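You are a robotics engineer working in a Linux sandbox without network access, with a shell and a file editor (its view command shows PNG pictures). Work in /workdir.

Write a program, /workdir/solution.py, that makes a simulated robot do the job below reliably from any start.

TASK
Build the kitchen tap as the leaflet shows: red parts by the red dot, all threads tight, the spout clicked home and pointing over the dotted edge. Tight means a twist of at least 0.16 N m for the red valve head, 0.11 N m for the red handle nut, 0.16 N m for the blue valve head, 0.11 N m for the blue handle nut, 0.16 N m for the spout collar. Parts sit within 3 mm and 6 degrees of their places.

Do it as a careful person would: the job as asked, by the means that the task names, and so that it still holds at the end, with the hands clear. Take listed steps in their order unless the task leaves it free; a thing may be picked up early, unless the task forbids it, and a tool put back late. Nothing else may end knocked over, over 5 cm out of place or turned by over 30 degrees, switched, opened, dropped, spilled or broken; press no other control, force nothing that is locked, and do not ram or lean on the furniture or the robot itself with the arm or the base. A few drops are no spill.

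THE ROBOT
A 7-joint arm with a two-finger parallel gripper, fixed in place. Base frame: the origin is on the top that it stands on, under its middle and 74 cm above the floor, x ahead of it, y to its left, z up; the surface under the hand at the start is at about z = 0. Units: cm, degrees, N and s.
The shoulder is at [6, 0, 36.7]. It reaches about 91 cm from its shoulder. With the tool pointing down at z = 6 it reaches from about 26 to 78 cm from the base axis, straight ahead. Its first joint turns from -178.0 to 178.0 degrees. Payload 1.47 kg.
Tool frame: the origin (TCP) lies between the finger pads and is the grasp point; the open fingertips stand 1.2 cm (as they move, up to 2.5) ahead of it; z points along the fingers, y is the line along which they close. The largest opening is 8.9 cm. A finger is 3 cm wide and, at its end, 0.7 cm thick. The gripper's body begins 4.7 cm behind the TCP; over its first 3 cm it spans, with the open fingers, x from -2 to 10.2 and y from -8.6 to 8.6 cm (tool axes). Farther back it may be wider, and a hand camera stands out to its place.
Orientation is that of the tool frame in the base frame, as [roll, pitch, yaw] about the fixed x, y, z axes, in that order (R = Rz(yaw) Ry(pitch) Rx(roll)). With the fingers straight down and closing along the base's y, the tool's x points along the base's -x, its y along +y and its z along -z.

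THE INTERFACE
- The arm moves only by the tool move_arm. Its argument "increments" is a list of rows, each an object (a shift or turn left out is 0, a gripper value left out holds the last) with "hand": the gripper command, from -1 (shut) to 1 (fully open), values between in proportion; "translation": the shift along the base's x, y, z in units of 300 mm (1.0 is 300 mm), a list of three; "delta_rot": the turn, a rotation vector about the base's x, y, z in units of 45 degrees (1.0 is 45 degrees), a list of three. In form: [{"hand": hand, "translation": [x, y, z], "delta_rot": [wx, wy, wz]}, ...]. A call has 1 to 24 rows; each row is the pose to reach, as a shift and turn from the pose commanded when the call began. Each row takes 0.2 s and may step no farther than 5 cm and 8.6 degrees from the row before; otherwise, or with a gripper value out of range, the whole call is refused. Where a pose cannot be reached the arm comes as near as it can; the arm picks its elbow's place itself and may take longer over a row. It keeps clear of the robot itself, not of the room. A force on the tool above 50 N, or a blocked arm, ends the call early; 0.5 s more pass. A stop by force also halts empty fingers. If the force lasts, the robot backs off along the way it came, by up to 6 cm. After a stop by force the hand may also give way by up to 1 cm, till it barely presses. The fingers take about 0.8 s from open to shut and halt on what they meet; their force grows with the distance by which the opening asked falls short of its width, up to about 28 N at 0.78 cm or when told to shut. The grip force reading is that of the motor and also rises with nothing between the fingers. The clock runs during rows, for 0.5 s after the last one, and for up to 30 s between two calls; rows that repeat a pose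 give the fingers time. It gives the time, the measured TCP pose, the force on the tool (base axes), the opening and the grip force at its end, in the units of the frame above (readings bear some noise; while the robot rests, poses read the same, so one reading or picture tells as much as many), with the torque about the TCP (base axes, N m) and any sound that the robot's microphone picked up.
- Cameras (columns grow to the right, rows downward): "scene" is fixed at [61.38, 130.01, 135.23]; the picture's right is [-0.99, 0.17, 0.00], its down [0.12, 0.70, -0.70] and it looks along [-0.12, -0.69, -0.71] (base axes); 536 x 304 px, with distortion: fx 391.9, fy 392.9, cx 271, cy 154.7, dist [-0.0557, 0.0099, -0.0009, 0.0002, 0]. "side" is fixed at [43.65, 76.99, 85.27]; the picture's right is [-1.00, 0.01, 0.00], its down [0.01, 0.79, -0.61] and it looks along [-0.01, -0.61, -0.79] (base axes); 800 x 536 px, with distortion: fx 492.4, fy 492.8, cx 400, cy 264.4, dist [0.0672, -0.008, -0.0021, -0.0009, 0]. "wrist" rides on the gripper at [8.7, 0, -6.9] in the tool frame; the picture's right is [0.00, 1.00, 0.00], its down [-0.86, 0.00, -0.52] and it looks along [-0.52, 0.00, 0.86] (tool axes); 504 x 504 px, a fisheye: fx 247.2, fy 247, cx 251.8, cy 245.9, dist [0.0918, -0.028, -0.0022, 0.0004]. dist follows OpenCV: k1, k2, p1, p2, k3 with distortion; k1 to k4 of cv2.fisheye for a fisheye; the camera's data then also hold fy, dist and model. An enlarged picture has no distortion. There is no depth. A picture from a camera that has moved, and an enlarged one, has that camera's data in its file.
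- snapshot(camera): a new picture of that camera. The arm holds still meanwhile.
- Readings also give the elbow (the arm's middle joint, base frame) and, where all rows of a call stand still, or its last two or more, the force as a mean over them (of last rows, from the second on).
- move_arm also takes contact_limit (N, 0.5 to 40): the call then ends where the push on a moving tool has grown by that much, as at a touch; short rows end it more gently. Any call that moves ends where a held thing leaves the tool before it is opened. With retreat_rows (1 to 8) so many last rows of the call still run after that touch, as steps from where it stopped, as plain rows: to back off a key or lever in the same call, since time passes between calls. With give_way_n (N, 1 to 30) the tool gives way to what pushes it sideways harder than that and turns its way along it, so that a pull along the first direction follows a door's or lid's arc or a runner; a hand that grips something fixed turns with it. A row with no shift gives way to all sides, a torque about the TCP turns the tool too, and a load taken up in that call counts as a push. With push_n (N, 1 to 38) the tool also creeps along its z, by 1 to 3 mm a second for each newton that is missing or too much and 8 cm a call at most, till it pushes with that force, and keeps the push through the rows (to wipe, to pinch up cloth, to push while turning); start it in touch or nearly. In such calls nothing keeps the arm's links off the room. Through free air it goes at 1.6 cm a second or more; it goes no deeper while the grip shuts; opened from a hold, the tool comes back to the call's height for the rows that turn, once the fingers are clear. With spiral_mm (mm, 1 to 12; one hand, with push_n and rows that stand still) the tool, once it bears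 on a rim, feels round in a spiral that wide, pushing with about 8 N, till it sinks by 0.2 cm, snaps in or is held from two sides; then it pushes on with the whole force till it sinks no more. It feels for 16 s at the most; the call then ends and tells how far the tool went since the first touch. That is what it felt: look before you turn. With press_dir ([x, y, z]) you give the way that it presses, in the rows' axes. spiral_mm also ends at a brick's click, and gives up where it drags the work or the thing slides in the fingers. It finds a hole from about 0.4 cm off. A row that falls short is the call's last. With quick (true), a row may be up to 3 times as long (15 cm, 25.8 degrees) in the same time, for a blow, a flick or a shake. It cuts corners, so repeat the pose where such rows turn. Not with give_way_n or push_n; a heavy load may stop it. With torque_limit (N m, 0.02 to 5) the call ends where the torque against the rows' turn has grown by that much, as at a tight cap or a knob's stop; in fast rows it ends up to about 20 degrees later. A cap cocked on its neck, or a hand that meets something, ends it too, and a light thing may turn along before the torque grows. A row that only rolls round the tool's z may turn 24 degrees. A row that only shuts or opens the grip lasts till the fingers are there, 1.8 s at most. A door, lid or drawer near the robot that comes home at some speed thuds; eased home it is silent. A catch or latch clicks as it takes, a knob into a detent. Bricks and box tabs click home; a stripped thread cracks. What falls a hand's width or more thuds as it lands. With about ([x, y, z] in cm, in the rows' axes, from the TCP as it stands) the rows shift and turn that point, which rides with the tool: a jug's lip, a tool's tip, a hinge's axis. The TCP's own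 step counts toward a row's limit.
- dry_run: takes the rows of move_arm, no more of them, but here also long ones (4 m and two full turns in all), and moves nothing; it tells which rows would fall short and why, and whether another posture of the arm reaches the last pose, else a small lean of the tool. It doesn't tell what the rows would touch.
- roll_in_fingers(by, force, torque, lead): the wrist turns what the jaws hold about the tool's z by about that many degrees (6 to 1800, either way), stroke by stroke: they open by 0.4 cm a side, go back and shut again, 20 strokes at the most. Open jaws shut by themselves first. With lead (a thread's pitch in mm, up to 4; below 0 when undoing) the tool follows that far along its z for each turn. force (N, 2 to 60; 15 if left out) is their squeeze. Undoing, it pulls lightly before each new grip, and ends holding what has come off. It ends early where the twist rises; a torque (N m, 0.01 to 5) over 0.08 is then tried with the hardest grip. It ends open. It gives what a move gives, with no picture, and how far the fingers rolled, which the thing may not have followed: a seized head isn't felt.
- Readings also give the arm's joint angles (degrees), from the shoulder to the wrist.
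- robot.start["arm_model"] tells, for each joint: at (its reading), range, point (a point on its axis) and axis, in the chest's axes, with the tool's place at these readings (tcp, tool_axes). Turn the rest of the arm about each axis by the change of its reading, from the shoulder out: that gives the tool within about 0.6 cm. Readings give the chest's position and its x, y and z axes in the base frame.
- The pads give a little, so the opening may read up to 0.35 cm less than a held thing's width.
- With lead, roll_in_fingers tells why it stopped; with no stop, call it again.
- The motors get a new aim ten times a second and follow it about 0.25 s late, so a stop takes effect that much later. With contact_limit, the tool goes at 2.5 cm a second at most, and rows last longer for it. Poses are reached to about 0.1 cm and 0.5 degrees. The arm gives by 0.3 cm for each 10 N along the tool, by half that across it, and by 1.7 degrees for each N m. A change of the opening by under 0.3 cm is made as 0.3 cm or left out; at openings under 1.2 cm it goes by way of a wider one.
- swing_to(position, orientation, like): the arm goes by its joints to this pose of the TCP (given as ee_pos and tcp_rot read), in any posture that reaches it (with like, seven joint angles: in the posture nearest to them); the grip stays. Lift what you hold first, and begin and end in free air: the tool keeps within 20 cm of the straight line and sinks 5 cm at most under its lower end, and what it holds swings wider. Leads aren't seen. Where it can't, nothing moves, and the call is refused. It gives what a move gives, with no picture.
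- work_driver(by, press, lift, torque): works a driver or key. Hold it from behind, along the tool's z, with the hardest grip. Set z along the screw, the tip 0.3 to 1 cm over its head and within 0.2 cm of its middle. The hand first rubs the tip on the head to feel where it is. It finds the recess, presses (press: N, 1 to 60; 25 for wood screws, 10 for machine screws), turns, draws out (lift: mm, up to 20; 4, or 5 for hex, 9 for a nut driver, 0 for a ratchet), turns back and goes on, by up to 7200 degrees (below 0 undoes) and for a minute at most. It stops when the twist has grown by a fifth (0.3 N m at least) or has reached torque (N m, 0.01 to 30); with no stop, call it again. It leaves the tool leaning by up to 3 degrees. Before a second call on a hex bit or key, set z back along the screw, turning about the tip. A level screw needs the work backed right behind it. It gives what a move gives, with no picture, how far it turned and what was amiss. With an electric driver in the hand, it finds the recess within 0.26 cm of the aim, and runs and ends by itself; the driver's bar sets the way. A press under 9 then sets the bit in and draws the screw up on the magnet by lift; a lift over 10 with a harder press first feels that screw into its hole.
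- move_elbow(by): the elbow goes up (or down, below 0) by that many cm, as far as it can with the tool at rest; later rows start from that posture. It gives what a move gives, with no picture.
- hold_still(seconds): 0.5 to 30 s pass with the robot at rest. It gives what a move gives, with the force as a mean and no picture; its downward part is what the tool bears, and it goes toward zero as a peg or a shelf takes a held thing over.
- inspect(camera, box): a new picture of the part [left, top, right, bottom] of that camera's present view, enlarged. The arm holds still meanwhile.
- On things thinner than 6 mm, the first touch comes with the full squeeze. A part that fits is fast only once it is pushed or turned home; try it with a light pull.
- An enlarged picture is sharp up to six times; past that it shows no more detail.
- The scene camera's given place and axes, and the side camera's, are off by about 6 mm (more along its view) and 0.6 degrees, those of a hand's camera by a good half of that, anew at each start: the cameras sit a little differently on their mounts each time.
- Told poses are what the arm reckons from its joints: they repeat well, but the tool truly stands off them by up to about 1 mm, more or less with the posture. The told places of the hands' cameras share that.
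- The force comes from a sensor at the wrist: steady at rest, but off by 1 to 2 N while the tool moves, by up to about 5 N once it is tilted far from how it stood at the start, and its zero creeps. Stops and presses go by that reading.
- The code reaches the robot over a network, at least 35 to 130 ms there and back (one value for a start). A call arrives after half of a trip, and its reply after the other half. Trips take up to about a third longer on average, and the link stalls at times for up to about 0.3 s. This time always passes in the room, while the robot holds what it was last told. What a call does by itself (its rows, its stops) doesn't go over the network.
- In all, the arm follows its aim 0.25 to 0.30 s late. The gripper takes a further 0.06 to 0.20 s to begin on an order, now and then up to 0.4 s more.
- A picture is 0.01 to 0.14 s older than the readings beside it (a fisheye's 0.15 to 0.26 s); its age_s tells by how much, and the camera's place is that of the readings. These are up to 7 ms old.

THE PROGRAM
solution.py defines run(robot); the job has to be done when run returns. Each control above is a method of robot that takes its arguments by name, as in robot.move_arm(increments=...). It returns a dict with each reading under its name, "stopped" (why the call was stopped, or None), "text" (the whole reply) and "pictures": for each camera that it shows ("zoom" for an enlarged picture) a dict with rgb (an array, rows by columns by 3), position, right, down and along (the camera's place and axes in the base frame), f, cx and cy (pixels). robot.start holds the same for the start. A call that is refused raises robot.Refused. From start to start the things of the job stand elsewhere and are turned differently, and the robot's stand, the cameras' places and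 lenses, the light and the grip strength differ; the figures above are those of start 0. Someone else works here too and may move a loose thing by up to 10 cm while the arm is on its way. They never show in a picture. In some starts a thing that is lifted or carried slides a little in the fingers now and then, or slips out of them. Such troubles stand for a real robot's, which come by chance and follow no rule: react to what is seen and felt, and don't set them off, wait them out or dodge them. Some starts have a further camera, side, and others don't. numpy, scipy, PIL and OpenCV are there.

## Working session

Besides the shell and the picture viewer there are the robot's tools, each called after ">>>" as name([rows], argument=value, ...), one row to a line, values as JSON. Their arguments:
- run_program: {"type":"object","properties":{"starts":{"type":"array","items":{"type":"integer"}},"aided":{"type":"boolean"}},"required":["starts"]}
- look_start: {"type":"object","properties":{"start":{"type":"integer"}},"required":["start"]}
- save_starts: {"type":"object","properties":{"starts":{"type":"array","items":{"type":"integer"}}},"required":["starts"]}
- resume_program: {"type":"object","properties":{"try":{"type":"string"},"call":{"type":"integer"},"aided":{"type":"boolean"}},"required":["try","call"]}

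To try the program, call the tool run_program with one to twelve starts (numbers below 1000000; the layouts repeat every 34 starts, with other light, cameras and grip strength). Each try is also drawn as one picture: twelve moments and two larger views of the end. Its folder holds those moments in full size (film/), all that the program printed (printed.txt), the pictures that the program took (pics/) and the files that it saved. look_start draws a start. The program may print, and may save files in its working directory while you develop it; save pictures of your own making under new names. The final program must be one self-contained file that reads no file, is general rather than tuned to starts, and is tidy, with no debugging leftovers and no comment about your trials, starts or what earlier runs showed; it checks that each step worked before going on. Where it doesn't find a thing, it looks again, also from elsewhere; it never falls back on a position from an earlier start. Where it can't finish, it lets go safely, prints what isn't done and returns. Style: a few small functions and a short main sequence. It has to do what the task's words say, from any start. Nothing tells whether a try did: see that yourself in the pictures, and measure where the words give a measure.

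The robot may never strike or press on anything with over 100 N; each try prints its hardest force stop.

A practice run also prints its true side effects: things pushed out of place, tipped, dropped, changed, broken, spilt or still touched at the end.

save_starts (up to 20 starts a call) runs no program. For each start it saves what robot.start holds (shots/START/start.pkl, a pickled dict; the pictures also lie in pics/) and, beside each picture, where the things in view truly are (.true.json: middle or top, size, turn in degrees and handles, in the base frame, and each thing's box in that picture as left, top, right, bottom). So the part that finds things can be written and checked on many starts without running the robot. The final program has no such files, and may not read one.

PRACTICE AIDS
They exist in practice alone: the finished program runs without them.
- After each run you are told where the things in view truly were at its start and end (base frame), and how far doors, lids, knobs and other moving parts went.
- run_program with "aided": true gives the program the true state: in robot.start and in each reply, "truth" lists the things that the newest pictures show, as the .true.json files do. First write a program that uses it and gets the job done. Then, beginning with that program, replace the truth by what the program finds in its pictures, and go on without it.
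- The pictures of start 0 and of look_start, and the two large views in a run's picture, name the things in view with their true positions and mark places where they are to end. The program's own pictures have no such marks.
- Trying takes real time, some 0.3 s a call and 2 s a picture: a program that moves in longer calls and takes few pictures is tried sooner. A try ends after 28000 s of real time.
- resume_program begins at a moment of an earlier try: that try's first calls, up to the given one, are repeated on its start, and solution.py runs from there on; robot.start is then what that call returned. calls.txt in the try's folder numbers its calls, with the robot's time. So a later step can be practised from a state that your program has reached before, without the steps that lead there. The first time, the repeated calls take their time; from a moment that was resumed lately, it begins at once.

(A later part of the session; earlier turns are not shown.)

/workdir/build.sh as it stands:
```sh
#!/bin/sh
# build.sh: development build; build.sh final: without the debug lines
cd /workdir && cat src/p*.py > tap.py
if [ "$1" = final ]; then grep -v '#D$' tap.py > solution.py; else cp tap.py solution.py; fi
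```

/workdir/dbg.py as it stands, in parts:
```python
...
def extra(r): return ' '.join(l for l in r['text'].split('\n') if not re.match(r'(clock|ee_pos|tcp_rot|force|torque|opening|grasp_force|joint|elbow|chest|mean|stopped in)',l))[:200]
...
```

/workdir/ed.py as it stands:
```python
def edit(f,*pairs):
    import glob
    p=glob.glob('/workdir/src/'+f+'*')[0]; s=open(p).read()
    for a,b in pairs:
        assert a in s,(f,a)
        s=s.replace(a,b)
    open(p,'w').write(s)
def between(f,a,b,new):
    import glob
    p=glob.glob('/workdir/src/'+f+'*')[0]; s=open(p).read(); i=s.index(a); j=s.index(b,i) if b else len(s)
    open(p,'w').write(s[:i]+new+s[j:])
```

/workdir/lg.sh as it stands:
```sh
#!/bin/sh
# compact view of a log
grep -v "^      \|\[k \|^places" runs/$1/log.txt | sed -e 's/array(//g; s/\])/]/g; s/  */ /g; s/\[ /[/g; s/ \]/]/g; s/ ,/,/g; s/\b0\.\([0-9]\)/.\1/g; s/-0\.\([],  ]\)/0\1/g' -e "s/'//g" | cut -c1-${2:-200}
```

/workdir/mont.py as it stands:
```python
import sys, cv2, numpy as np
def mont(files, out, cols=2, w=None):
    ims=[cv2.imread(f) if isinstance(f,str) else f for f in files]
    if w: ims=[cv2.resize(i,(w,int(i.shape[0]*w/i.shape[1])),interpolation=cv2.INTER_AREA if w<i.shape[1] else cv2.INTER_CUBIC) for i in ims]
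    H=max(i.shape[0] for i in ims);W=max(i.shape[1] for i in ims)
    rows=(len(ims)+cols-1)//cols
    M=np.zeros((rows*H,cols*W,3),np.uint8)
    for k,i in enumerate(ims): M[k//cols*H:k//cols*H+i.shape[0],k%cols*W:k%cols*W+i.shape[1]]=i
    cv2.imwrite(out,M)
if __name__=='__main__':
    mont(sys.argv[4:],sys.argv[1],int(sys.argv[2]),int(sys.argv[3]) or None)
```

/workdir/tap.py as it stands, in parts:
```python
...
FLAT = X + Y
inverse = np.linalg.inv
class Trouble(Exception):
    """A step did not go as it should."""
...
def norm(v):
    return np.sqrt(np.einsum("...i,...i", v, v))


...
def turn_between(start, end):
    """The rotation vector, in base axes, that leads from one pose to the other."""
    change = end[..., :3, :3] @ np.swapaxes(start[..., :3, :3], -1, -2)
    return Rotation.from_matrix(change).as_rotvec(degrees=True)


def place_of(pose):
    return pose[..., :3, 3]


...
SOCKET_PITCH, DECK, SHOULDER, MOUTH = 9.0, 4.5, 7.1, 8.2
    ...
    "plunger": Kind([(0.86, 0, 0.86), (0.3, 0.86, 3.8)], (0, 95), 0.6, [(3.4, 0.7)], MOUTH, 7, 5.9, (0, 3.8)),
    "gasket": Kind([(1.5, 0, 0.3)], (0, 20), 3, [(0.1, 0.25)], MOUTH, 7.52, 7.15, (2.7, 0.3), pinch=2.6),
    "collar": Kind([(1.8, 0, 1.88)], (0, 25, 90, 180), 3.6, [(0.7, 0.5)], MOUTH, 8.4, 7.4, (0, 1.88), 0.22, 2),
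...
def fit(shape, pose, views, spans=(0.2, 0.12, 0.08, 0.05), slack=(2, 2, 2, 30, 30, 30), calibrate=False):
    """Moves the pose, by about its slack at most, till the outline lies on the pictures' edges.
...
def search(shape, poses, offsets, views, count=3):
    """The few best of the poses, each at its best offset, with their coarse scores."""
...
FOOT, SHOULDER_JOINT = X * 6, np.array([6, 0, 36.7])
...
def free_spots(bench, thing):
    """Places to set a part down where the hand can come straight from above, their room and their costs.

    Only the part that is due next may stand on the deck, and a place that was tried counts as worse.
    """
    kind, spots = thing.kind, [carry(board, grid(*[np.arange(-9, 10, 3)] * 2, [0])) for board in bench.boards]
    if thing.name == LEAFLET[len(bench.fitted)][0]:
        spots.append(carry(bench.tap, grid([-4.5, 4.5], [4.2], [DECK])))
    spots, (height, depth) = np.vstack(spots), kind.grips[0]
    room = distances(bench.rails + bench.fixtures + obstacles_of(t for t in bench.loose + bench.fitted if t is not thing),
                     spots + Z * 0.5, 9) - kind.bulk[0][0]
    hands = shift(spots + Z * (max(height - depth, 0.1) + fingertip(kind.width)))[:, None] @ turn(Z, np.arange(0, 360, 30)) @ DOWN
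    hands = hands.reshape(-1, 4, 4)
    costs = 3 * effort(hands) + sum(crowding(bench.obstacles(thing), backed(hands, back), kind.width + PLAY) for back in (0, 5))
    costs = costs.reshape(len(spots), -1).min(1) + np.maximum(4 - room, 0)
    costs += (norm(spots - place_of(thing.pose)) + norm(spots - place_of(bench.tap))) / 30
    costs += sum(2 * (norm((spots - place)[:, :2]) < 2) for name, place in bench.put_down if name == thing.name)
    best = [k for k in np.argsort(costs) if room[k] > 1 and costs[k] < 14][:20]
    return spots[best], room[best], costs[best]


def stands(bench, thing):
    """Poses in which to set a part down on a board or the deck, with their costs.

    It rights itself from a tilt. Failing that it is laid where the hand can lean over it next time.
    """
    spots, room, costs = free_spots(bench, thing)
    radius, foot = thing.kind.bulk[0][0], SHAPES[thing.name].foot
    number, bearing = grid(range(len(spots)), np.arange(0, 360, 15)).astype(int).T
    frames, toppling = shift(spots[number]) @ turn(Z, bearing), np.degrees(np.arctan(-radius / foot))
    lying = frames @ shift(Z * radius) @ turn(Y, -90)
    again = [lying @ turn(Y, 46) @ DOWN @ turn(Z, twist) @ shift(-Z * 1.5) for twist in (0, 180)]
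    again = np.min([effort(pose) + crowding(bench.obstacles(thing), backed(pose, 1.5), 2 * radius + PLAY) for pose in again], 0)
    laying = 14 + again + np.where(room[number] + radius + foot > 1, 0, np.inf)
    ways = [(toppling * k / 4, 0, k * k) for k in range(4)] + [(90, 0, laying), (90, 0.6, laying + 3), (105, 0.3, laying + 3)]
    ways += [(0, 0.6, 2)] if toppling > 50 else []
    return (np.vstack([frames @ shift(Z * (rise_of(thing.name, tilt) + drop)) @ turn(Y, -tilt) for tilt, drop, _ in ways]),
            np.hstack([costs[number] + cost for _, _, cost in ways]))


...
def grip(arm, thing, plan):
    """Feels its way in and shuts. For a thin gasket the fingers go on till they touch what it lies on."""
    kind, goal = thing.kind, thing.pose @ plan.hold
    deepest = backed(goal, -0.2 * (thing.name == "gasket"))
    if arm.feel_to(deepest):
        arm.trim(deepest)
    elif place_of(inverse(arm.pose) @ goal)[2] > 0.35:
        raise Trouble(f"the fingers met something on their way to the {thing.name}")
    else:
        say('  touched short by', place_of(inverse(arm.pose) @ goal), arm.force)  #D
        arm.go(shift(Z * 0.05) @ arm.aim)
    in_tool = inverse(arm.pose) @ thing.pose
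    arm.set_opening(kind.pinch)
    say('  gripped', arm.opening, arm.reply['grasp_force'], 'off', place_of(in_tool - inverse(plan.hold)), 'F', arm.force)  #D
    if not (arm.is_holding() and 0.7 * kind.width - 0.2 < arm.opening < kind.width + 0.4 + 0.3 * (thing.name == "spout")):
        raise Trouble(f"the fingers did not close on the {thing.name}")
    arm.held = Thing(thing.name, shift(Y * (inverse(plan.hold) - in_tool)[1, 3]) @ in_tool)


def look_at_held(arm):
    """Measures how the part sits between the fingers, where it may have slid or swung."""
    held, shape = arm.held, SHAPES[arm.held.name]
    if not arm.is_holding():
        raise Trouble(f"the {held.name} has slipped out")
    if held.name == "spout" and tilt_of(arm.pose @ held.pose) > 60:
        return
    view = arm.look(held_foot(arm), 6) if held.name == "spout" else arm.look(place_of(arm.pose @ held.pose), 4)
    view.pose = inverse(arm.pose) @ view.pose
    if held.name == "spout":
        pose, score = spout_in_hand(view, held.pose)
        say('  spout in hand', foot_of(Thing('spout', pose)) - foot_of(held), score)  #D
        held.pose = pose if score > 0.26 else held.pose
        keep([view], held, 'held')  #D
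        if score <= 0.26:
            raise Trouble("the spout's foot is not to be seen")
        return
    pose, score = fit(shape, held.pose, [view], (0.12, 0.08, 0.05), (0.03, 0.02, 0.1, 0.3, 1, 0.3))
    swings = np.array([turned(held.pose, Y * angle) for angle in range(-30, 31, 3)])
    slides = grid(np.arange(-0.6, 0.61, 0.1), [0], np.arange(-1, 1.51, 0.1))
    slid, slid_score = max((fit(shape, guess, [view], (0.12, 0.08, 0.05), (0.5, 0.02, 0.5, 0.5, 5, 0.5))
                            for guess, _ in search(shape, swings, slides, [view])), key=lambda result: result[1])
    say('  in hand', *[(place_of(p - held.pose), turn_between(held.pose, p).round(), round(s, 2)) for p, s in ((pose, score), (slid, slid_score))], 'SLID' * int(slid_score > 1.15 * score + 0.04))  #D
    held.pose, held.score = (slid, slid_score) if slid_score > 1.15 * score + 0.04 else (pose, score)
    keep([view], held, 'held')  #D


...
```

```bash
cd /workdir; cat s48.py; ./py s48.py | tail -70
```

```text
import glob,re,sys,collections
n=collections.Counter()
for f in sorted(glob.glob('runs/0[12]*/log.txt')):
    if f[5:8] not in ('018','019','020','022','027'): continue
    part='';g=''
    for l in open(f):
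        l=re.sub(r' +',' ',l.replace('array(','').replace('])',']'))
        if l.startswith('=='): part=l.split('clock')[0][3:]
        if 'gripped' in l: g=l.strip(); n[part.rsplit(' ',2)[0]]+=1
        if 'SLID' in l: print(f[5:16],part,'|',g[8:],'|',l.strip()[8:-5].replace('0.','.'))
print(n)
018_start36 gasket 1  | 2.92 17.6 off [ 0.01 -0. -0.21] F [ 0.1 0.4 -0.5] | ([-. , -.04, -.02], [-., -4., -.], .4) ([-.33, -.05, .19], [-1., -2., -.], .5)
018_start39 collar 0  | 3.6 28.1 off [-0.01 -0.07 0.09] F [-0.9 0.2 -0.5] | ([-.06, .01, -.07], [-., -., -.], .2) ([-.3 , .01, .08], [-., 1., -.], .71)
018_start39 red head 1  | 3.19 28.4 off [0.01 0.04 0.06] F [-0.6 0.1 0.3] | ([.03, .03, .04], [., 1., 1.], .31) ([-.07, .02, -.11], [., 5., 1.], .4)
018_start46 gasket 0  | 2.91 18.2 off [-0.01 -0.01 -0.22] F [0.1 0. 0.1] | ([-.01, -.03, -.07], [ ., 1., -.], .04) ([-.33, -.08, -.34], [-., 2., .], .46)
018_start59 blue head -1  | 3.17 28.1 off [0.01 0.02 0.04] F [-0.4 0.2 0.5] | ([-.06, -.01, .07], [ ., 1., -.], .23) ([-.35, -.02, .49], [-., 3., .], .33)
019_start38 collar 0  | 3.67 27.4 off [ 0. 0.03 -0. ] F [-0.2 -0.4 0. ] | ([-.06, .04, .03], [-., ., .], .34) ([-.05, .01, .21], [ ., 6., -.], .45)
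019_start41 blue head -1  | 2.73 28.1 off [-0. -0.03 0.01] F [0. 0.3 0.3] | ([. , .01, .06], [., ., .], .05) ([.36, .06, 1.65], [ 1., -4., .], .25)
019_start45 gasket -1  | 3.05 18.2 off [-0.03 0. -0.21] F [-0.4 0.1 5.3] | ([. , .01, .04], [ ., ., -.], .11) ([-.67, .01, .56], [-., 27., .], .29)
019_start54 gasket -1  | 2.91 16.6 off [ 0.02 -0.02 0. ] F [-1.9 0.4 3.3] | ([-.02, -.01, -.01], [-., 2., .], .42) ([-.04, -.01, -.09], [-1., -3., .], .54)
019_start54 gasket -1  | 3.0 18.4 off [ 0.04 -0.01 0.01] F [-1.7 1.1 2.8] | ([-.04, .02, .12], [ ., -2., .], .44) ([-.14, .03, .01], [ ., -2., .], .56)
019_start54 gasket 0  | 3.05 19.0 off [ 0.02 0.01 -0.04] F [-1.7 0.8 3.3] | ([-.02, .03, .11], [ ., -1., .], .4) ([-.06, .03, -.08], [ ., ., -.], .57)
019_start59 blue nut -1  | 2.23 27.6 off [0.02 0.01 0.02] F [0.3 0.3 1.3] | ([ .03, -.03, .06], [-., ., -.], .19) ([.1 , . , .34], [., 8., .], .54)
020_start44 collar 0  | 3.56 27.3 off [-0.03 -0.04 0.01] F [ 0.4 -0.4 0. ] | ([-.01, .01, .05], [-., -2., -.], .13) ([ .02, -.08, .48], [ ., -1., .], .58)
020_start54 gasket -1  | 3.05 16.2 off [-0.04 0.03 -0.16] F [-2.8 0.2 5.1] | ([ .01, -.02, .04], [ ., 1., -.], .12) ([.01, .02, .42], [-., 5., .], .39)
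020_start54 gasket -1  | 2.91 16.2 off [ 0.12 -0.03 0.04] F [-1.2 1.3 3.1] | ([-.04, . , .12], [ ., -1., .], .44) ([-.13, .01, . ], [ ., -1., -.], .59)
020_start54 gasket 0  | 3.05 17.7 off [ 0.03 -0.03 0.06] F [-1.7 0.9 3.8] | ([-.01, -.01, .06], [ ., -2., .], .39) ([-.05, -.01, -.12], [ ., -1., -.], .57)
022_start60 gasket 0  | 2.93 18.7 off [ 0.01 0.01 -0.18] F [ 0.1 -0.6 0.3] | ([-.01, .06, -.07], [ ., 1., -.], .22) ([-.97, -.04, .61], [ ., -6., .], .37)
027_start71 plunger -1  | 0.61 19.8 off [ 0.01 -0.03 -0.03] F [ 0.1 -0.4 -0.3] | ([-.05, .01, .04], [ ., -1., -.], .3) ([-.87, -.01, 1.68], [-., 6., .], .4)
027_start71 gasket -1  | 2.92 20.2 off [ 0.03 -0.02 -0.11] F [-0.1 -0.6 -0.5] | ([.02, . , .01], [-., -3., -.], .12) ([-.14, .04, -.33], [ ., -1., .], .54)
027_start76 gasket -1  | 2.93 17.9 off [-0.02 -0.04 -0.22] F [ 0.3 0.7 -0.1] | ([-. , -.02, -.09], [ ., -1., .], .13) ([-.23, -.04, -.38], [-., -1., .], .6)
027_start77 rosette -1  | 5.47 27.9 off [-0.03 -0.02 -0.03] F [-0.2 0.3 0.2] | ([-.1 , .02, .12], [-., -., -.], .3) ([-.14, .02, .35], [-., 4., -.], .57)
027_start77 handle -1  | 4.47 27.2 off [ 0.04 -0.01 0.05] F [-0.3 -0.1 -0.1] | ([-.02, -.01, -.02], [-., ., .], .2) ([-.18, .05, -.03], [ ., ., -.], .54)
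027_start77 red nut 1  | 2.25 28.3 off [ 0.08 -0.06 -0.05] F [ 0.2 -0.5 2.1] | ([ .07, .03, -.08], [ ., -., .], .42) ([ .42, .02, -.33], [ ., -., .], .61)
027_start83 gasket 1  | 2.92 18.0 off [ 0.03 -0. -0.19] F [ 0.2 -0.2 0.1] | ([ .01, -.01, .05], [ ., -2., .], .09) ([-.18, -.07, -.14], [ ., 4., -.], .51)
027_start83 collar 0  | 3.6 27.8 off [ 0.01 0. -0. ] F [ 0.4 -0.2 -0.2] | ([ .01, .01, -.06], [-., 1., .], .17) ([ .05, -.07, .17], [-., -., .], .65)
027_start84 gasket -1  | 2.92 16.7 off [ 0.07 0.07 -0.19] F [ 0.1 0. -0.2] | ([ .02, .04, -.02], [-., 1., .], .23) ([-.67, -.02, .12], [-., 1., .], .48)
027_start84 gasket -1  | 3.04 17.9 off [ 0.03 -0.06 -0.24] F [-2. -0.2 11.5] | ([-.01, .01, .09], [-., -1., .], .09) ([-.77, -.01, 1.02], [ ., 19., -.], .28)
027_start84 gasket 1  | 2.92 15.9 off [ 0.06 -0.03 -0.12] F [-2.1 1.1 8.8] | ([-.02, .04, .02], [-., -4., -.], .4) ([-.3 , .05, .21], [-., -1., -.], .58)
027_start90 collar 0  | 3.56 26.3 off [ 0.01 0. -0.03] F [-0.1 0.4 0.6] | ([ .01, -.01, .07], [., ., .], .19) ([ .08, -.05, .29], [-., -1., -.], .67)
027_start90 red head 1  | 3.04 25.8 off [-0.04 0.04 0.09] F [0.4 0.5 1.3] | ([-.11, -.02, -.07], [ ., -1., .], .31) ([-.23, -.02, -. ], [ 1., -2., .], .48)
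Counter({'gasket': 125, 'rosette': 106, 'plunger': 64, 'collar': 59, 'red head': 47, 'shroud': 45, 'handle': 38, 'blue head': 36, 'blue nut': 35, 'spout': 28, 'red nut': 23})
```

```bash
cd /workdir; cat > e2.py <<'EOF'
from ed import *
edit('p8',('''    slid, slid_score = max((fit(shape, guess, [view], (0.12, 0.08, 0.05), (0.5, 0.02, 0.5, 0.5, 5, 0.5))
                            for guess, _ in search(shape, swings, slides, [view])), key=lambda result: result[1])
''','''    found = [fit(shape, guess, [view], (0.12, 0.08, 0.05), (0.5, 0.02, 0.5, 0.5, 5, 0.5))
             for guess, _ in search(shape, swings, slides, [view])]
    slid, slid_score = max(((guess, fits - max(norm(place_of(guess - held.pose)) - 0.8, 0) / 10) for guess, fits in found),
                           key=lambda result: result[1])
'''))
edit('p2',('3, [(0.1, 0.25)], MOUTH','3, [(0.25, 0.4)], MOUTH'))
edit('p7',('ways += [(0, 0.6, 2)] if toppling > 50 else []','ways += [(0, 0.6, 2), (0, 1.1, 4), (0, 1.6, 8)] if toppling > 50 else []'),
('''    costs += (norm(spots - place_of(thing.pose)) + norm(spots - place_of(bench.tap))) / 30
''','''    costs += (norm(spots - place_of(thing.pose)) + norm(spots - place_of(bench.tap))) / 30
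    costs += np.maximum(31 - norm((spots - FOOT) * FLAT), 0) / 3
'''),
('Only the part that is due next may stand on the deck, and a place that was tried counts as worse.','Only the part that is due next may stand on the deck. A place that was tried counts as worse, and so\n    does one so near the arm\'s foot that the wrist is stretched there.'))
EOF
./py e2.py; ./build.sh; ./lg.sh 027_start84 190 | sed -n '/== gasket -1/,/== collar/p' | head -90
```

```text
== gasket -1 clock 438.9 real 696
 examined gasket [29.72 15.21 2.16] [(gasket, .66, 0, .07), (shroud, .13, 100, 1.9), (collar, .12, 23, .52)]
 bedded .91 [.01 0 .01] .66 .66
 last look [16.98 -.36 2.12] moved [-.03 -.01 -.04] .6 .64 hold [.34 .34 2.43] tool [11.34 -.03 4.54 -27.24 27.35 44.97] False
 gripped 2.92 16.7 off [.07 .07 -.19] F [.1 0. -.2]
 in hand ([.02, .04, -.02], [0, 1., 0.], .23) ([-.67, -.02, .12], [0, 10., 0.], .48) SLID
 set down [.11 -.03 .1] at [23.66 .6 1.97] 21.09
 examined gasket [23.66 .6 1.97] [(gasket, .62, 1, .95), (gasket, .58, 1, .95), (collar, .12, 5, 1.18)]
 bedded 1.45 [0. -.01 .01] .62 .61
TROUBLE no room
 examined blue head [20.53 7.17 4.49] [(blue head, .47, 0, .09), (red head, .22, 0, .08), (collar, .2, 18, 2.11), (collar, .17, 25, 1.97)]
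 bedded .14 [0. 0. .01] .47 .47
 examined gasket [37.22 15.17 2.21] [(gasket, .65, 1, .09), (gasket, .36, 9, .22), (shroud, .12, 97, 2.91), (collar, .14, 2, 1.0)]
 bedded 1.11 [0. 0. 0] .65 .64
 last look [17. 7.15 2.14] moved [0 0 0] .5 .49 hold [.34 .34 2.43] tool [13.6 33.41 4.56 -7.54 37.73 11.62] False
 gripped 2.92 19.2 off [-.1 -.05 -.23] F [-.1 0. -.5]
 in hand ([.01, 0., -.04], [0, 1., 0.], .49) ([.01, .01, -.05], [-1., 2., 1.], .48) 
 set down [-.01 .07 .01] at [32.76 3.7 1.88] 21.4
 examined gasket [32.76 3.7 1.88] [(gasket, .6, 1, .56), (gasket, .35, 9, .67), (red nut, .2, 170, .59)]
 bedded 1.04 [0. 0. 0.] .6 .61
TROUBLE no room
TROUBLE the hand does not get at the gasket [30.9, -17.0, -17.6, 172.3, -8.8, 39.5, -33.6]
 examined gasket [22.21 15.15 2.2] [(gasket, .62, 0, .07), (gasket, .41, 6, .14), (shroud, .17, 92, 2.29), (red nut, .19, 41, .29)]
 bedded .3 [0 0. 0] .62 .62
 last look [17.01 -7.86 2.15] moved [0 0. -.01] .63 .64 hold [.11 -.06 2.47] tool [13.67 -35.47 4.61 -2.9 30.18 5.42] False
 gripped 3.04 17.9 off [.03 -.06 -.24] F [-2. -.2 11.5]
 in hand ([-.01, .01, .09], [0, -1., 0.], .09) ([-.77, -.01, 1.02], [0., 19., 0], .28) SLID
 set down [-.02 .03 1.28] at [29.71 -2.28 3.15] 21.16
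 examined gasket [29.71 -2.28 3.15] [(gasket, .62, 0, 2.12), (gasket, .63, 0, 2.12), (collar, .13, 15, 2.47), (collar, .15, 24, 2.13)]
 bedded .36 [0 0. -.01] .63 .63
 last look [35.59 -.37 1.33] moved [0 .02 -.03] .61 .65 hold [0. 0. 2.35] tool [29.61 -.73 3.68 .17 .34 .74] True
 touched short by [0. -.06 -.09] [.1 .2 -.4]
 gripped 3.04 18.2 off [.03 -.08 -.08] F [.7 .4 1.5]
 in hand ([-.02, .02, .09], [0, 0, 0.], .62) ([-.07, .02, .14], [0, -1., 0.], .63) 
 socket seen [-.02 -.04 0] .51
 peck [0. 0.] height 7.1 off [-.03 -.03] F [.1 .7 -.7]
 felt gasket 7.05 off [.06 -.04] open 2.72
== gasket 0 clock 641.6 real 890
 examined gasket [23.43 -.04 1.31] [(gasket, .6, 0, .05), (gasket, .59, 1, .05)]
 bedded .85 [0. 0 .01] .6 .59
TROUBLE no room
 examined blue head [20.49 7.19 4.44] [(blue head, .44, 0, .04), (red head, .21, 0, .04), (shroud, .16, 95, 1.98), (shroud, .13, 101, 2.91)]
 bedded .27 [0. -.01 .01] .44 .42
 last look [25.02 -9.54 4.47] moved [0 .02 .01] .52 .48 hold [.19 -.11 .32] tool [21.5 -26.67 4.78 .54 7.56 -3.28] False
 gripped 3.16 28.4 off [-.01 -.03 .02] F [.2 .8 -.8]
 in hand ([0., .05, .01], [0, -1., 0.], .44) ([-.57, 0, .31], [1., -13., 0], .22) 
 set down [.09 -.05 .04] at [20.65 6.62 4.53] .28
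 examined gasket [32.76 3.61 1.33] [(gasket, .61, 1, .01), (gasket, .57, 2, .03), (red nut, .21, 171, .47)]
 bedded 1.06 [0. 0. .01] .61 .61
 last look [28.58 2.75 1.35] moved [.01 .02 .02] .6 .62 hold [0. 0. 2.37] tool [22.76 6.95 3.73 -.03 .37 -6.95] True
 touched short by [.08 -.02 -.16] [.9 .5 .1]
 gripped 2.92 16.9 off [.06 -.01 -.16] F [.2 .4 2.9]
 in hand ([.04, .04, .13], [0., 0, 0.], .58) ([-.08, .04, .38], [0., 5., 0], .46) 
 socket seen [.01 -.04 0.] .56
 peck [0. 0.] height 7.07 off [-.01 -.08] F [.5 .8 .7]
 felt gasket 7.06 off [0 -.05] open 2.69
== gasket 1 clock 745.1 real 1014
 swing from [-12.9 -18.4 -31.7 123.9 -9.9 72.2 5.] to [-14. -31. 0. 136.28 0. 74.72 0.] room 15.72 22.08
 examined gasket [23.47 -.06 1.33] [(gasket, .63, 1, .03), (gasket, .62, 0, .02)]
 bedded 1.14 [0. 0 .01] .63 .62
TROUBLE no room
 examined blue head [20.65 6.62 4.53] [(blue head, .47, 0, .1), (red head, .18, 0, .1), (shroud, .14, 87, 1.84)]
 bedded .35 [0. 0 .02] .47 .44
 last look [25.58 -9.38 4.45] moved [-.01 -.01 .01] .51 .47 hold [.19 -.11 .32] tool [21.93 -25.64 4.77 .7 7.5 -4.32] False
 gripped 3.16 27.6 off [.04 -.04 .08] F [.2 .8 -.5]
 in hand ([-.04, .06, -.04], [0, -2., 0.], .4) ([-.57, .02, .45], [1., -18., 0.], .24) 
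 set down [.04 .01 0] at [29.7 3.66 4.49] .27
 examined gasket [23.48 -.05 1.32] [(gasket, .62, 1, .02), (gasket, .62, 1, .02)]
 bedded 1.06 [0. -.01 .02] .62 .61
TROUBLE no room
 examined blue head [29.7 3.66 4.49] [(blue head, .54, 0, .06), (red head, .27, 0, .06), (shroud, .17, 100, 2.18), (collar, .16, 31, 1.9)]
 bedded .45 [0. 0. 0.] .54 .51
 last look [28.54 -.27 4.46] moved [-.01 -.01 -.02] .49 .5 hold [0. 0. .33] tool [22.54 -.68 4.79 .12 .53 .68] False
 gripped 3.16 28.0 off [-.04 .08 -.05] F [.9 .3 -.4]
 in hand ([0, .04, -.02], [0, -1., 0], .38) ([-.34, .02, .37], [0, -18., 0], .26) 
 set down [0 -.03 0.] at [32.66 .69 4.49] .35
 examined gasket [23.47 -.06 1.32] [(gasket, .57, 1, .02), (gasket, .56, 1, .03), (red nut, .24, 170, .45)]
 bedded 1.68 [0. -.01 .01] .57 .57
TROUBLE no room
TROUBLE the hand does not get at the gasket [-21.0, -16.4, -2.0, 176.9, -1.9, 19.6, 41.4]
 examined gasket [23.47 -.08 1.33] [(gasket, .63, 0, .03), (gasket, .64, 0, .03)]
 bedded .62 [0. 0 .01] .64 .64
TROUBLE no room
TROUBLE the hand does not get at the gasket [-21.7, -16.4, -1.2, 176.9, -.1, 19.5, 40.0]
 examined gasket [23.47 -.05 1.33] [(gasket, .63, 0, .02), (gasket, .63, 0, .02)]
 bedded .5 [0 0 0] .63 .63
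 last look [32.24 -6.54 1.32] moved [.01 0. -.02] .59 .6 hold [0 0 2.37] tool [27.06 -14. 3.69 .15 .37 -1.69] True
 gripped 2.92 15.9 off [.06 -.03 -.12] F [-2.1 1.1 8.8]
 in hand ([-.02, .04, .02], [0, -4., 0], .4) ([-.3, .05, .21], [0, -1., 0], .58) SLID
TROUBLE the gasket has slid in the fingers [-21.2, 2.2, -17.2, 157.0, 1.9, 19.9, 4.8]
```

```bash
cd /workdir; ./lg.sh 027_start84 190 | sed -n '/== red nut/,$p' | head -30; ./lg.sh 027_start84 190 | grep TROUBLE;  ./lg.sh 027_start71 190 | sed -n '/== gasket -1/,$p' | head -20
```

```text
== red nut 1 clock 2081.9 real 2648
 swing from [-25.2 -1.8 -30.5 109.9 -1. 71.7 5.3] to [-65.32 25. 0. 75.1 0. 79.9 0.] room 20.1 22.03
 examined red nut [-34.02 -3.23 1.93] [(red nut, .49, 0, .14), (red nut, .35, 30, .61)]
 bedded .54 [0 0. -.01] .49 .5
 last look [35.31 -64.01 2.02] moved [0. .01 .02] .51 .54 hold [-.03 .03 2.27] tool [70.36 -65.4 4.29 10.41 -28.15 20.44] False
TROUBLE the fingers met something on their way to the red nut [-82.8, 55.8, 18.0, 95.2, .2, 3.7, -31.3]
TROUBLE no room
TROUBLE no room
TROUBLE the hand does not get at the gasket [30.9, -17.0, -17.6, 172.3, -8.8, 39.5, -33.6]
TROUBLE no room
TROUBLE no room
TROUBLE no room
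TROUBLE no room
TROUBLE the hand does not get at the gasket [-21.0, -16.4, -2.0, 176.9, -1.9, 19.6, 41.4]
TROUBLE no room
TROUBLE the hand does not get at the gasket [-21.7, -16.4, -1.2, 176.9, -.1, 19.5, 40.0]
TROUBLE the gasket has slid in the fingers [-21.2, 2.2, -17.2, 157.0, 1.9, 19.9, 4.8]
TROUBLE the fingers met something on their way to the red nut [-82.8, 55.8, 18.0, 95.2, .2, 3.7, -31.3]
== gasket -1 clock 428.4 real 751
 examined gasket [37.25 15.21 2.2] [(gasket, .51, 2, .08), (collar, .11, 20, .81), (collar, .13, 26, .55)]
 bedded 2.96 [.01 -.03 .04] .51 .52
 last look [52.48 28.4 2.19] moved [.01 -.01 .02] .6 .61 hold [0 0. 2.19] tool [54.47 31.41 4.38 .37 .14 -1.19] True
 gripped 2.92 20.2 off [.03 -.02 -.11] F [-.1 -.6 -.5]
 in hand ([.02, 0., .01], [0, -3., 0], .12) ([-.14, .04, -.33], [0., -1., 0.], .54) SLID
TROUBLE the gasket has slid in the fingers [-18.5, -4.1, -14.0, 167.1, -5.4, 15.4, 2.8]
 swing from [-18.1 -19.4 -11.6 127.4 -4.2 71.6 2.3] to [19.9 -5. 0. 113.88 0. 71.12 0.] room 11.1 11.1
 swing from [17.8 -5. 1.9 113.9 0. 71.1 -.1] to [-83.69 -5. 0. 113.88 0. 71.12 0.] room 2.66 30.2
 swing from [-81.2 -5. -2.2 113.8 -.3 71.3 .4] to [19.9 -5. 0. 113.88 0. 71.12 0.] room 2.68 13.93
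 swing from [17.8 -5.1 2. 113.9 .1 71.1 -.2] to [-83.69 -5. 0. 113.88 0. 71.12 0.] room 2.67 30.29
```

```bash
cd /workdir; tail -8 runs/027_start84/calls.txt | cut -c1-400; ls runs/027_start84 runs/027_start84/k | tail -30; ls runs/027_start84/film
```

```text
1491 2095.8 s inspect
1492 2097.4 s move_arm
1493 2101.7 s dry_run
1494 2101.8 s dry_run
1495 2104.2 s move_arm
1496 2105.3 s hold_still
1497 2105.3 s inspect
1498 2108.1 s move_arm
112.jpg
112.pkl
113.jpg
113.pkl
114.jpg
114.pkl
115.jpg
115.pkl
116.jpg
116.pkl
117.jpg
117.pkl
118.jpg
118.pkl
119.jpg
119.pkl
120.jpg
120.pkl
121.jpg
121.pkl
122.jpg
122.pkl
123.jpg
123.pkl
124.jpg
124.pkl
125.jpg
125.pkl
126.jpg
126.pkl
00_0s.png
01_47s.png
02_122s.png
03_197s.png
04_305s.png
05_470s.png
06_648s.png
07_842s.png
08_1039s.png
09_1360s.png
10_1698s.png
11_2108s.png
```

```bash
cd /workdir; ls runs/027_start84; ./py mont.py /tmp/m.png 3 400 runs/027_start84/k/124.jpg runs/027_start84/k/125.jpg runs/027_start84/k/126.jpg
```

```text
cal.pkl
calls.txt
film
film.png
k
log.txt
pics
printed.txt
solution.py
st
survey1.pkl
```

View /tmp/m.png

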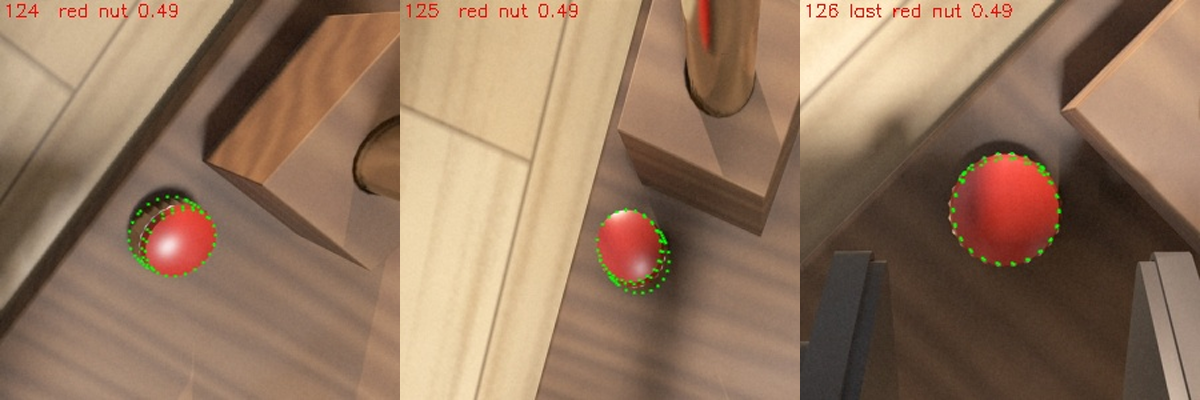

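View /workdir/runs/027_start84/film/11_2108s.png

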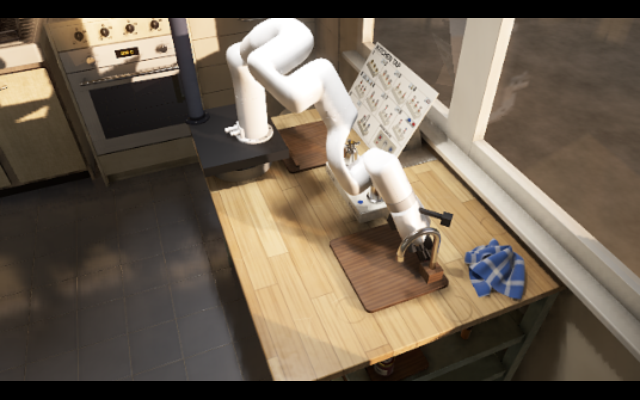

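```bash
cd /workdir; free -m; nproc; cat /sys/fs/cgroup/memory.max 2>/dev/null; cat > e3.py <<'EOF'
from ed import *
edit('p8',('''        raise Trouble(f"the fingers met something on their way to the {thing.name}")
''','''        say('  met', place_of(inverse(arm.pose) @ goal), turn_between(arm.pose, goal), arm.force, arm.reply['torque'], arm.reply['stopped'], extra(arm.reply))  #D
        raise Trouble(f"the fingers met something on their way to the {thing.name}")
'''))
EOF
./py e3.py; ./build.sh; echo '{"84":[0,1,2,3,4,5,6,7,8,9,10,11,12,13,14,15,17]}' > skip.json; echo "7500 30" > limit.txt; cat src/p3*
```

```text
               total        used        free      shared  buff/cache   available
Mem:            3984         360        3378          13         505        3623
Swap:              0           0           0
2


# ---------------------------------------------------------------- seeing

BINS = 8
FAINT = 0.04


class View:
    """An enlarged wrist picture, with what the matching needs of it."""

    def __init__(self, picture, distance, mount, hand=()):
        self.told = shift(picture["position"])
        self.told[:3, :3] = np.array([picture["right"], picture["down"], picture["along"]]).T
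        self.pose, self.rgb = self.told @ mount, picture["rgb"]
        self.f, self.centre = picture["f"], np.array([picture["cx"], picture["cy"]])
        self.pixel, self.clear = distance / self.f, np.ones(self.rgb.shape[:2], np.uint8)
        for *centre, radius in hand:
            ring = carry(aligned(shift(centre), self.eye - centre) @ turn(Z, np.arange(0, 360, 30)), X[None] * radius)[:, 0]
            if local(self.pose, ring)[:, 2].min() > 1:
                cv2.fillConvexPoly(self.clear, np.int32(self.project(ring)), 0)

    @property
    def eye(self):
        return place_of(self.pose)

    def project(self, points):
        seen = local(self.pose, points)
        return seen[..., :2] / np.maximum(seen[..., 2:], 1e-3) * self.f + self.centre

    def shows(self, points, margin=2):
        """Which of the points lie in the picture, and not behind the hand."""
        pixels = self.project(points)
        inside = np.clip(pixels, margin, np.array(self.rgb.shape[1::-1]) - 1 - margin)
        return (inside == pixels).all(-1) & (self.clear[inside[..., 1].astype(int), inside[..., 0].astype(int)] > 0)

    def logs(self, zoom=1.0):
        small = cv2.resize(self.rgb, None, fx=zoom, fy=zoom, interpolation=cv2.INTER_AREA)
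        return np.log(blur(np.float32(small), 0.7 if self.pixel / zoom > 0.04 else 1.2) + 8)

    @functools.lru_cache(maxsize=10)
    def packed_logs(self):
        return np.int16(self.logs() * 4096)

    def sample(self, points):
        pixels = np.float32(self.project(points))
        return cv2.remap(self.packed_logs(), pixels, None, cv2.INTER_LINEAR, borderMode=cv2.BORDER_REPLICATE) / 4096

    @functools.lru_cache(maxsize=18)
    def coarse(self):
        """The zoom of a coarse copy, and its maps: edges by direction, then the colours."""
        zoom = min(1.0, self.pixel / 0.07)
        logs = self.logs(zoom)
        down, right = np.gradient(logs, axis=(0, 1))
        slopes = [norm(right * np.cos(a) + down * np.sin(a)) for a in np.arange(BINS) * np.float32(np.pi / BINS)]
        maps = [saturate(slopes[k] - slopes[k - BINS // 2]) for k in range(BINS)]
        maps = [blur(cv2.dilate(m, np.ones((2, 2)), anchor=(0, 0)) + cv2.dilate(m, np.ones((2, 2))), 0.7) / 2
                for m in maps] + colours(logs)
        return zoom, np.array([np.uint8(m * 255) for m in maps])


def blur(image, width):
    return cv2.GaussianBlur(image, (0, 0), width)


def saturate(slope):
    slope = np.maximum(slope, 0)
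    return slope / (slope + FAINT)


def colours(logs):
    """How much each pixel is brass (which may glare), red, blue or none of them."""
    warm, yellow = logs[..., 0] - logs[..., 1], logs[..., 1] - logs[..., 2]
    brass, red, blue, glare = (np.clip(share, 0, 1) for share in (
        (yellow - 0.5 * warm - 0.33) / 0.2, (warm - 0.8 * yellow - 0.17) / 0.15, (-warm - yellow - 0.25) / 0.3,
        (logs[..., 1] - 5.3) / 0.15))
    return [np.maximum(brass, 0.8 * glare), red, blue, 1 - np.maximum(np.maximum(brass / 2, red), blue)]


def edges_in(view, shape, pose, span):
    """For the shape's outline at this pose: how far off the picture's edges lie, and how clear they are."""
    points, across, weights = shape.outline(local(pose, view.eye))
    points, across = carry(pose, points), across @ pose[:3, :3].T
    shown = view.shows(points, 4)
    points, across, weights = points[shown], across[shown], weights[shown]
    if len(points) == 0:
        return points, across, weights, weights, weights
    count = int(span / view.pixel) + 2
    steps = np.arange(-count, count + 1) * view.pixel
    lines = points[:, None] + across[:, None] * steps[:, None]
    along = np.cross(across, unit(view.eye - points))[:, None] * view.pixel
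    before, after = view.sample(lines - along), view.sample(lines + along)
    slope = norm(np.gradient(before + after, axis=1)) / 2
    clear = saturate(slope - norm(after - before) / 2)
    peak = (slope >= np.roll(slope, 1, 1)) & (slope >= np.roll(slope, -1, 1))
    best = (peak * clear * np.exp(-(steps / (span + view.pixel)) ** 2))[:, 1:-1].argmax(1) + 1
    rows = np.arange(len(best))
    low, top, high = slope[rows, best - 1], slope[rows, best], slope[rows, best + 1]
    offsets = steps[best] + view.pixel * np.clip((high - low) / (2 * (2 * top - low - high) + 1e-9), -1, 1)
    return points, across, weights, offsets, clear[rows, best] * peak[rows, best]


def fit(shape, pose, views, spans=(0.2, 0.12, 0.08, 0.05), slack=(2, 2, 2, 30, 30, 30), calibrate=False):
    """Moves the pose, by about its slack at most, till the outline lies on the pictures' edges.

    Gives the pose and how well it fits, from 0 to 1. To calibrate, the camera's mount is moved as well.
    """
    slack = np.array([*slack, *np.array([0.3, 0.3, 0.3, 0.4, 0.4, 0.4]) * (1 if calibrate else 1e-6)])
    stiffness, moved = np.diag((0.02 / slack) ** 2), np.zeros(12)
    for span in spans:
        rows = []
        for view in views:
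            points, across, weights, offsets, clear = edges_in(view, shape, pose, span)
            swing, sway = (np.radians(np.cross(points - c, across)) for c in (place_of(pose), view.eye))
            axes, noise = view.pose[:3, :3], np.hypot(span / 3, view.pixel / 2)
            rows.append(np.column_stack([across, swing, -across @ axes, -sway @ axes, offsets,
                                         weights * clear * (0.02 / noise) ** 2 * 10, np.full(len(clear), noise)]))
        rows = np.vstack(rows)
        effect, (offsets, weights, noise), step = rows[:, :12], rows[:, 12:].T, np.zeros(12)
        for _ in range(5):
            trust = effect.T * weights / (1 + ((offsets - effect @ step) / noise) ** 2)
            step = np.linalg.solve(trust @ effect + stiffness, trust @ offsets - stiffness @ moved)
        pose, moved = shift(step[:3]) @ turned(pose, step[3:6]), moved + step
        for view in views if calibrate else ():
            view.pose = view.pose @ shift(step[6:9]) @ turn(step[9:])
    return pose, mean_of_best([agreement(view, shape, pose) for view in views])


def agreement(view, shape, pose):
    """How well one picture bears out the shape at this pose: its edges in all directions, and its colours."""
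    _, across, weights, offsets, clear = edges_in(view, shape, pose, 0.03)
    if weights.sum() < 1:
        return np.nan
    matched = weights * clear * np.exp(-(offsets / np.hypot(0.05, view.pixel)) ** 2)
    across = unit(across @ view.pose[:3, :2])
    wanted = (across.T * weights) @ across + np.eye(2) * weights.sum() / 100
    edges = np.linalg.eigvals(np.linalg.solve(wanted, (across.T * matched) @ across)).real.min()
    spots, colour = shape.visible_spots(local(pose, view.eye))
    shown = view.shows(carry(pose, spots))
    if not shown.any():
        return edges
    shares = np.array(colours(view.sample(carry(pose, spots[shown])[None])[0]))
    return edges * (0.3 + 0.7 * min(shares[c, colour[shown] == c].mean() for c in set(colour[shown])))


def mean_of_best(scores):
    """The mean over the better views: in some of them something may be in the way."""
    scores = sorted((score for score in scores if not np.isnan(score)), reverse=True)
    return float(np.mean(scores[:np.clip(len(scores) - 1, 2, 3)])) if scores else 0.0


@functools.lru_cache(maxsize=4000)
def template(shape, polar, azimuth):
    """Twice twenty points of the outline, for two directions, and twelve coloured spots, as seen from this direction."""
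    eye = axis_of(turn(Z, azimuth) @ turn(Y, max(polar, 2))) * 40
    points, across, weights = shape.outline(eye)
    sideways = (across @ turn(Z, azimuth)[:3, 1]) ** 2
    chosen = np.hstack([np.searchsorted(np.cumsum(share), (np.arange(20) + 0.5) / 20 * share.sum())
                        for share in (weights * (0.02 + sideways), weights * (1.02 - sideways))])
    spots, colour = shape.visible_spots(eye)
    if len(spots) == 0:
        spots, colour = np.zeros((1, 3)), np.array([PLAIN])
    picked = np.linspace(0, len(spots) - 1, 12).round().astype(int)
    return np.vstack([points[chosen], spots[picked]]), across[chosen], colour[picked]


def coarse_scores(view, shape, poses, offsets):
    """How well each pose, shifted by each offset, lies on the picture's edges and colours."""
    toward = unit(np.einsum("nij,ni->nj", poses[:, :3, :3], view.eye - place_of(poses)))
    azimuth = heading(toward)
    if shape.round_about_z:
        poses, azimuth = poses @ turn(Z, azimuth), azimuth * 0
    keys = zip(np.round(angle_between(toward, Z) / 4) * 4, np.round(azimuth / 15) * 15)
    points, across, colour = (np.array(column) for column in zip(*(template(shape, *key) for key in keys)))
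    points = carry(poses, points)
    pixels = view.project(points)
    across = view.project(points[:, :40] + 0.01 * across @ np.swapaxes(poses[:, :3, :3], 1, 2)) - pixels[:, :40]
    layer = np.hstack([np.round(heading(across) / 180 * BINS).astype(int) % BINS, BINS + colour])
    zoom, maps = view.coarse()
    middle = points.mean((0, 1))
    strides = [1, maps.shape[2]]
    slides = np.int32(np.round((view.project(middle + offsets) - view.project(middle)) * zoom) @ strides)
    cells = np.clip(np.round((pixels + 0.5) * zoom - 0.5), 0, np.array(maps.shape[:0:-1]) - 1) @ strides
    values = maps.take(np.int32(layer * maps[0].size + cells)[..., None] + slides, mode="clip")
    upright, level, tint = (part.sum(1, np.uint16) / (255 * part.shape[1]) for part in np.split(values, [20, 40], 1))
    return np.minimum(upright, level) * (0.3 + 0.7 * tint)


def search(shape, poses, offsets, views, count=3):
    """The few best of the poses, each at its best offset, with their coarse scores."""
    found = []
    for portion in np.array_split(poses, len(poses) * len(offsets) // 40000 + 1):
        scores = np.sort([coarse_scores(view, shape, portion, offsets) for view in views], 0)
        scores = scores[int(len(views) > 2):].mean(0)
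        found += zip(shift(offsets[scores.argmax(1)]) @ portion, scores.max(1))
    return sorted(found, key=lambda result: -result[1])[:count]
```

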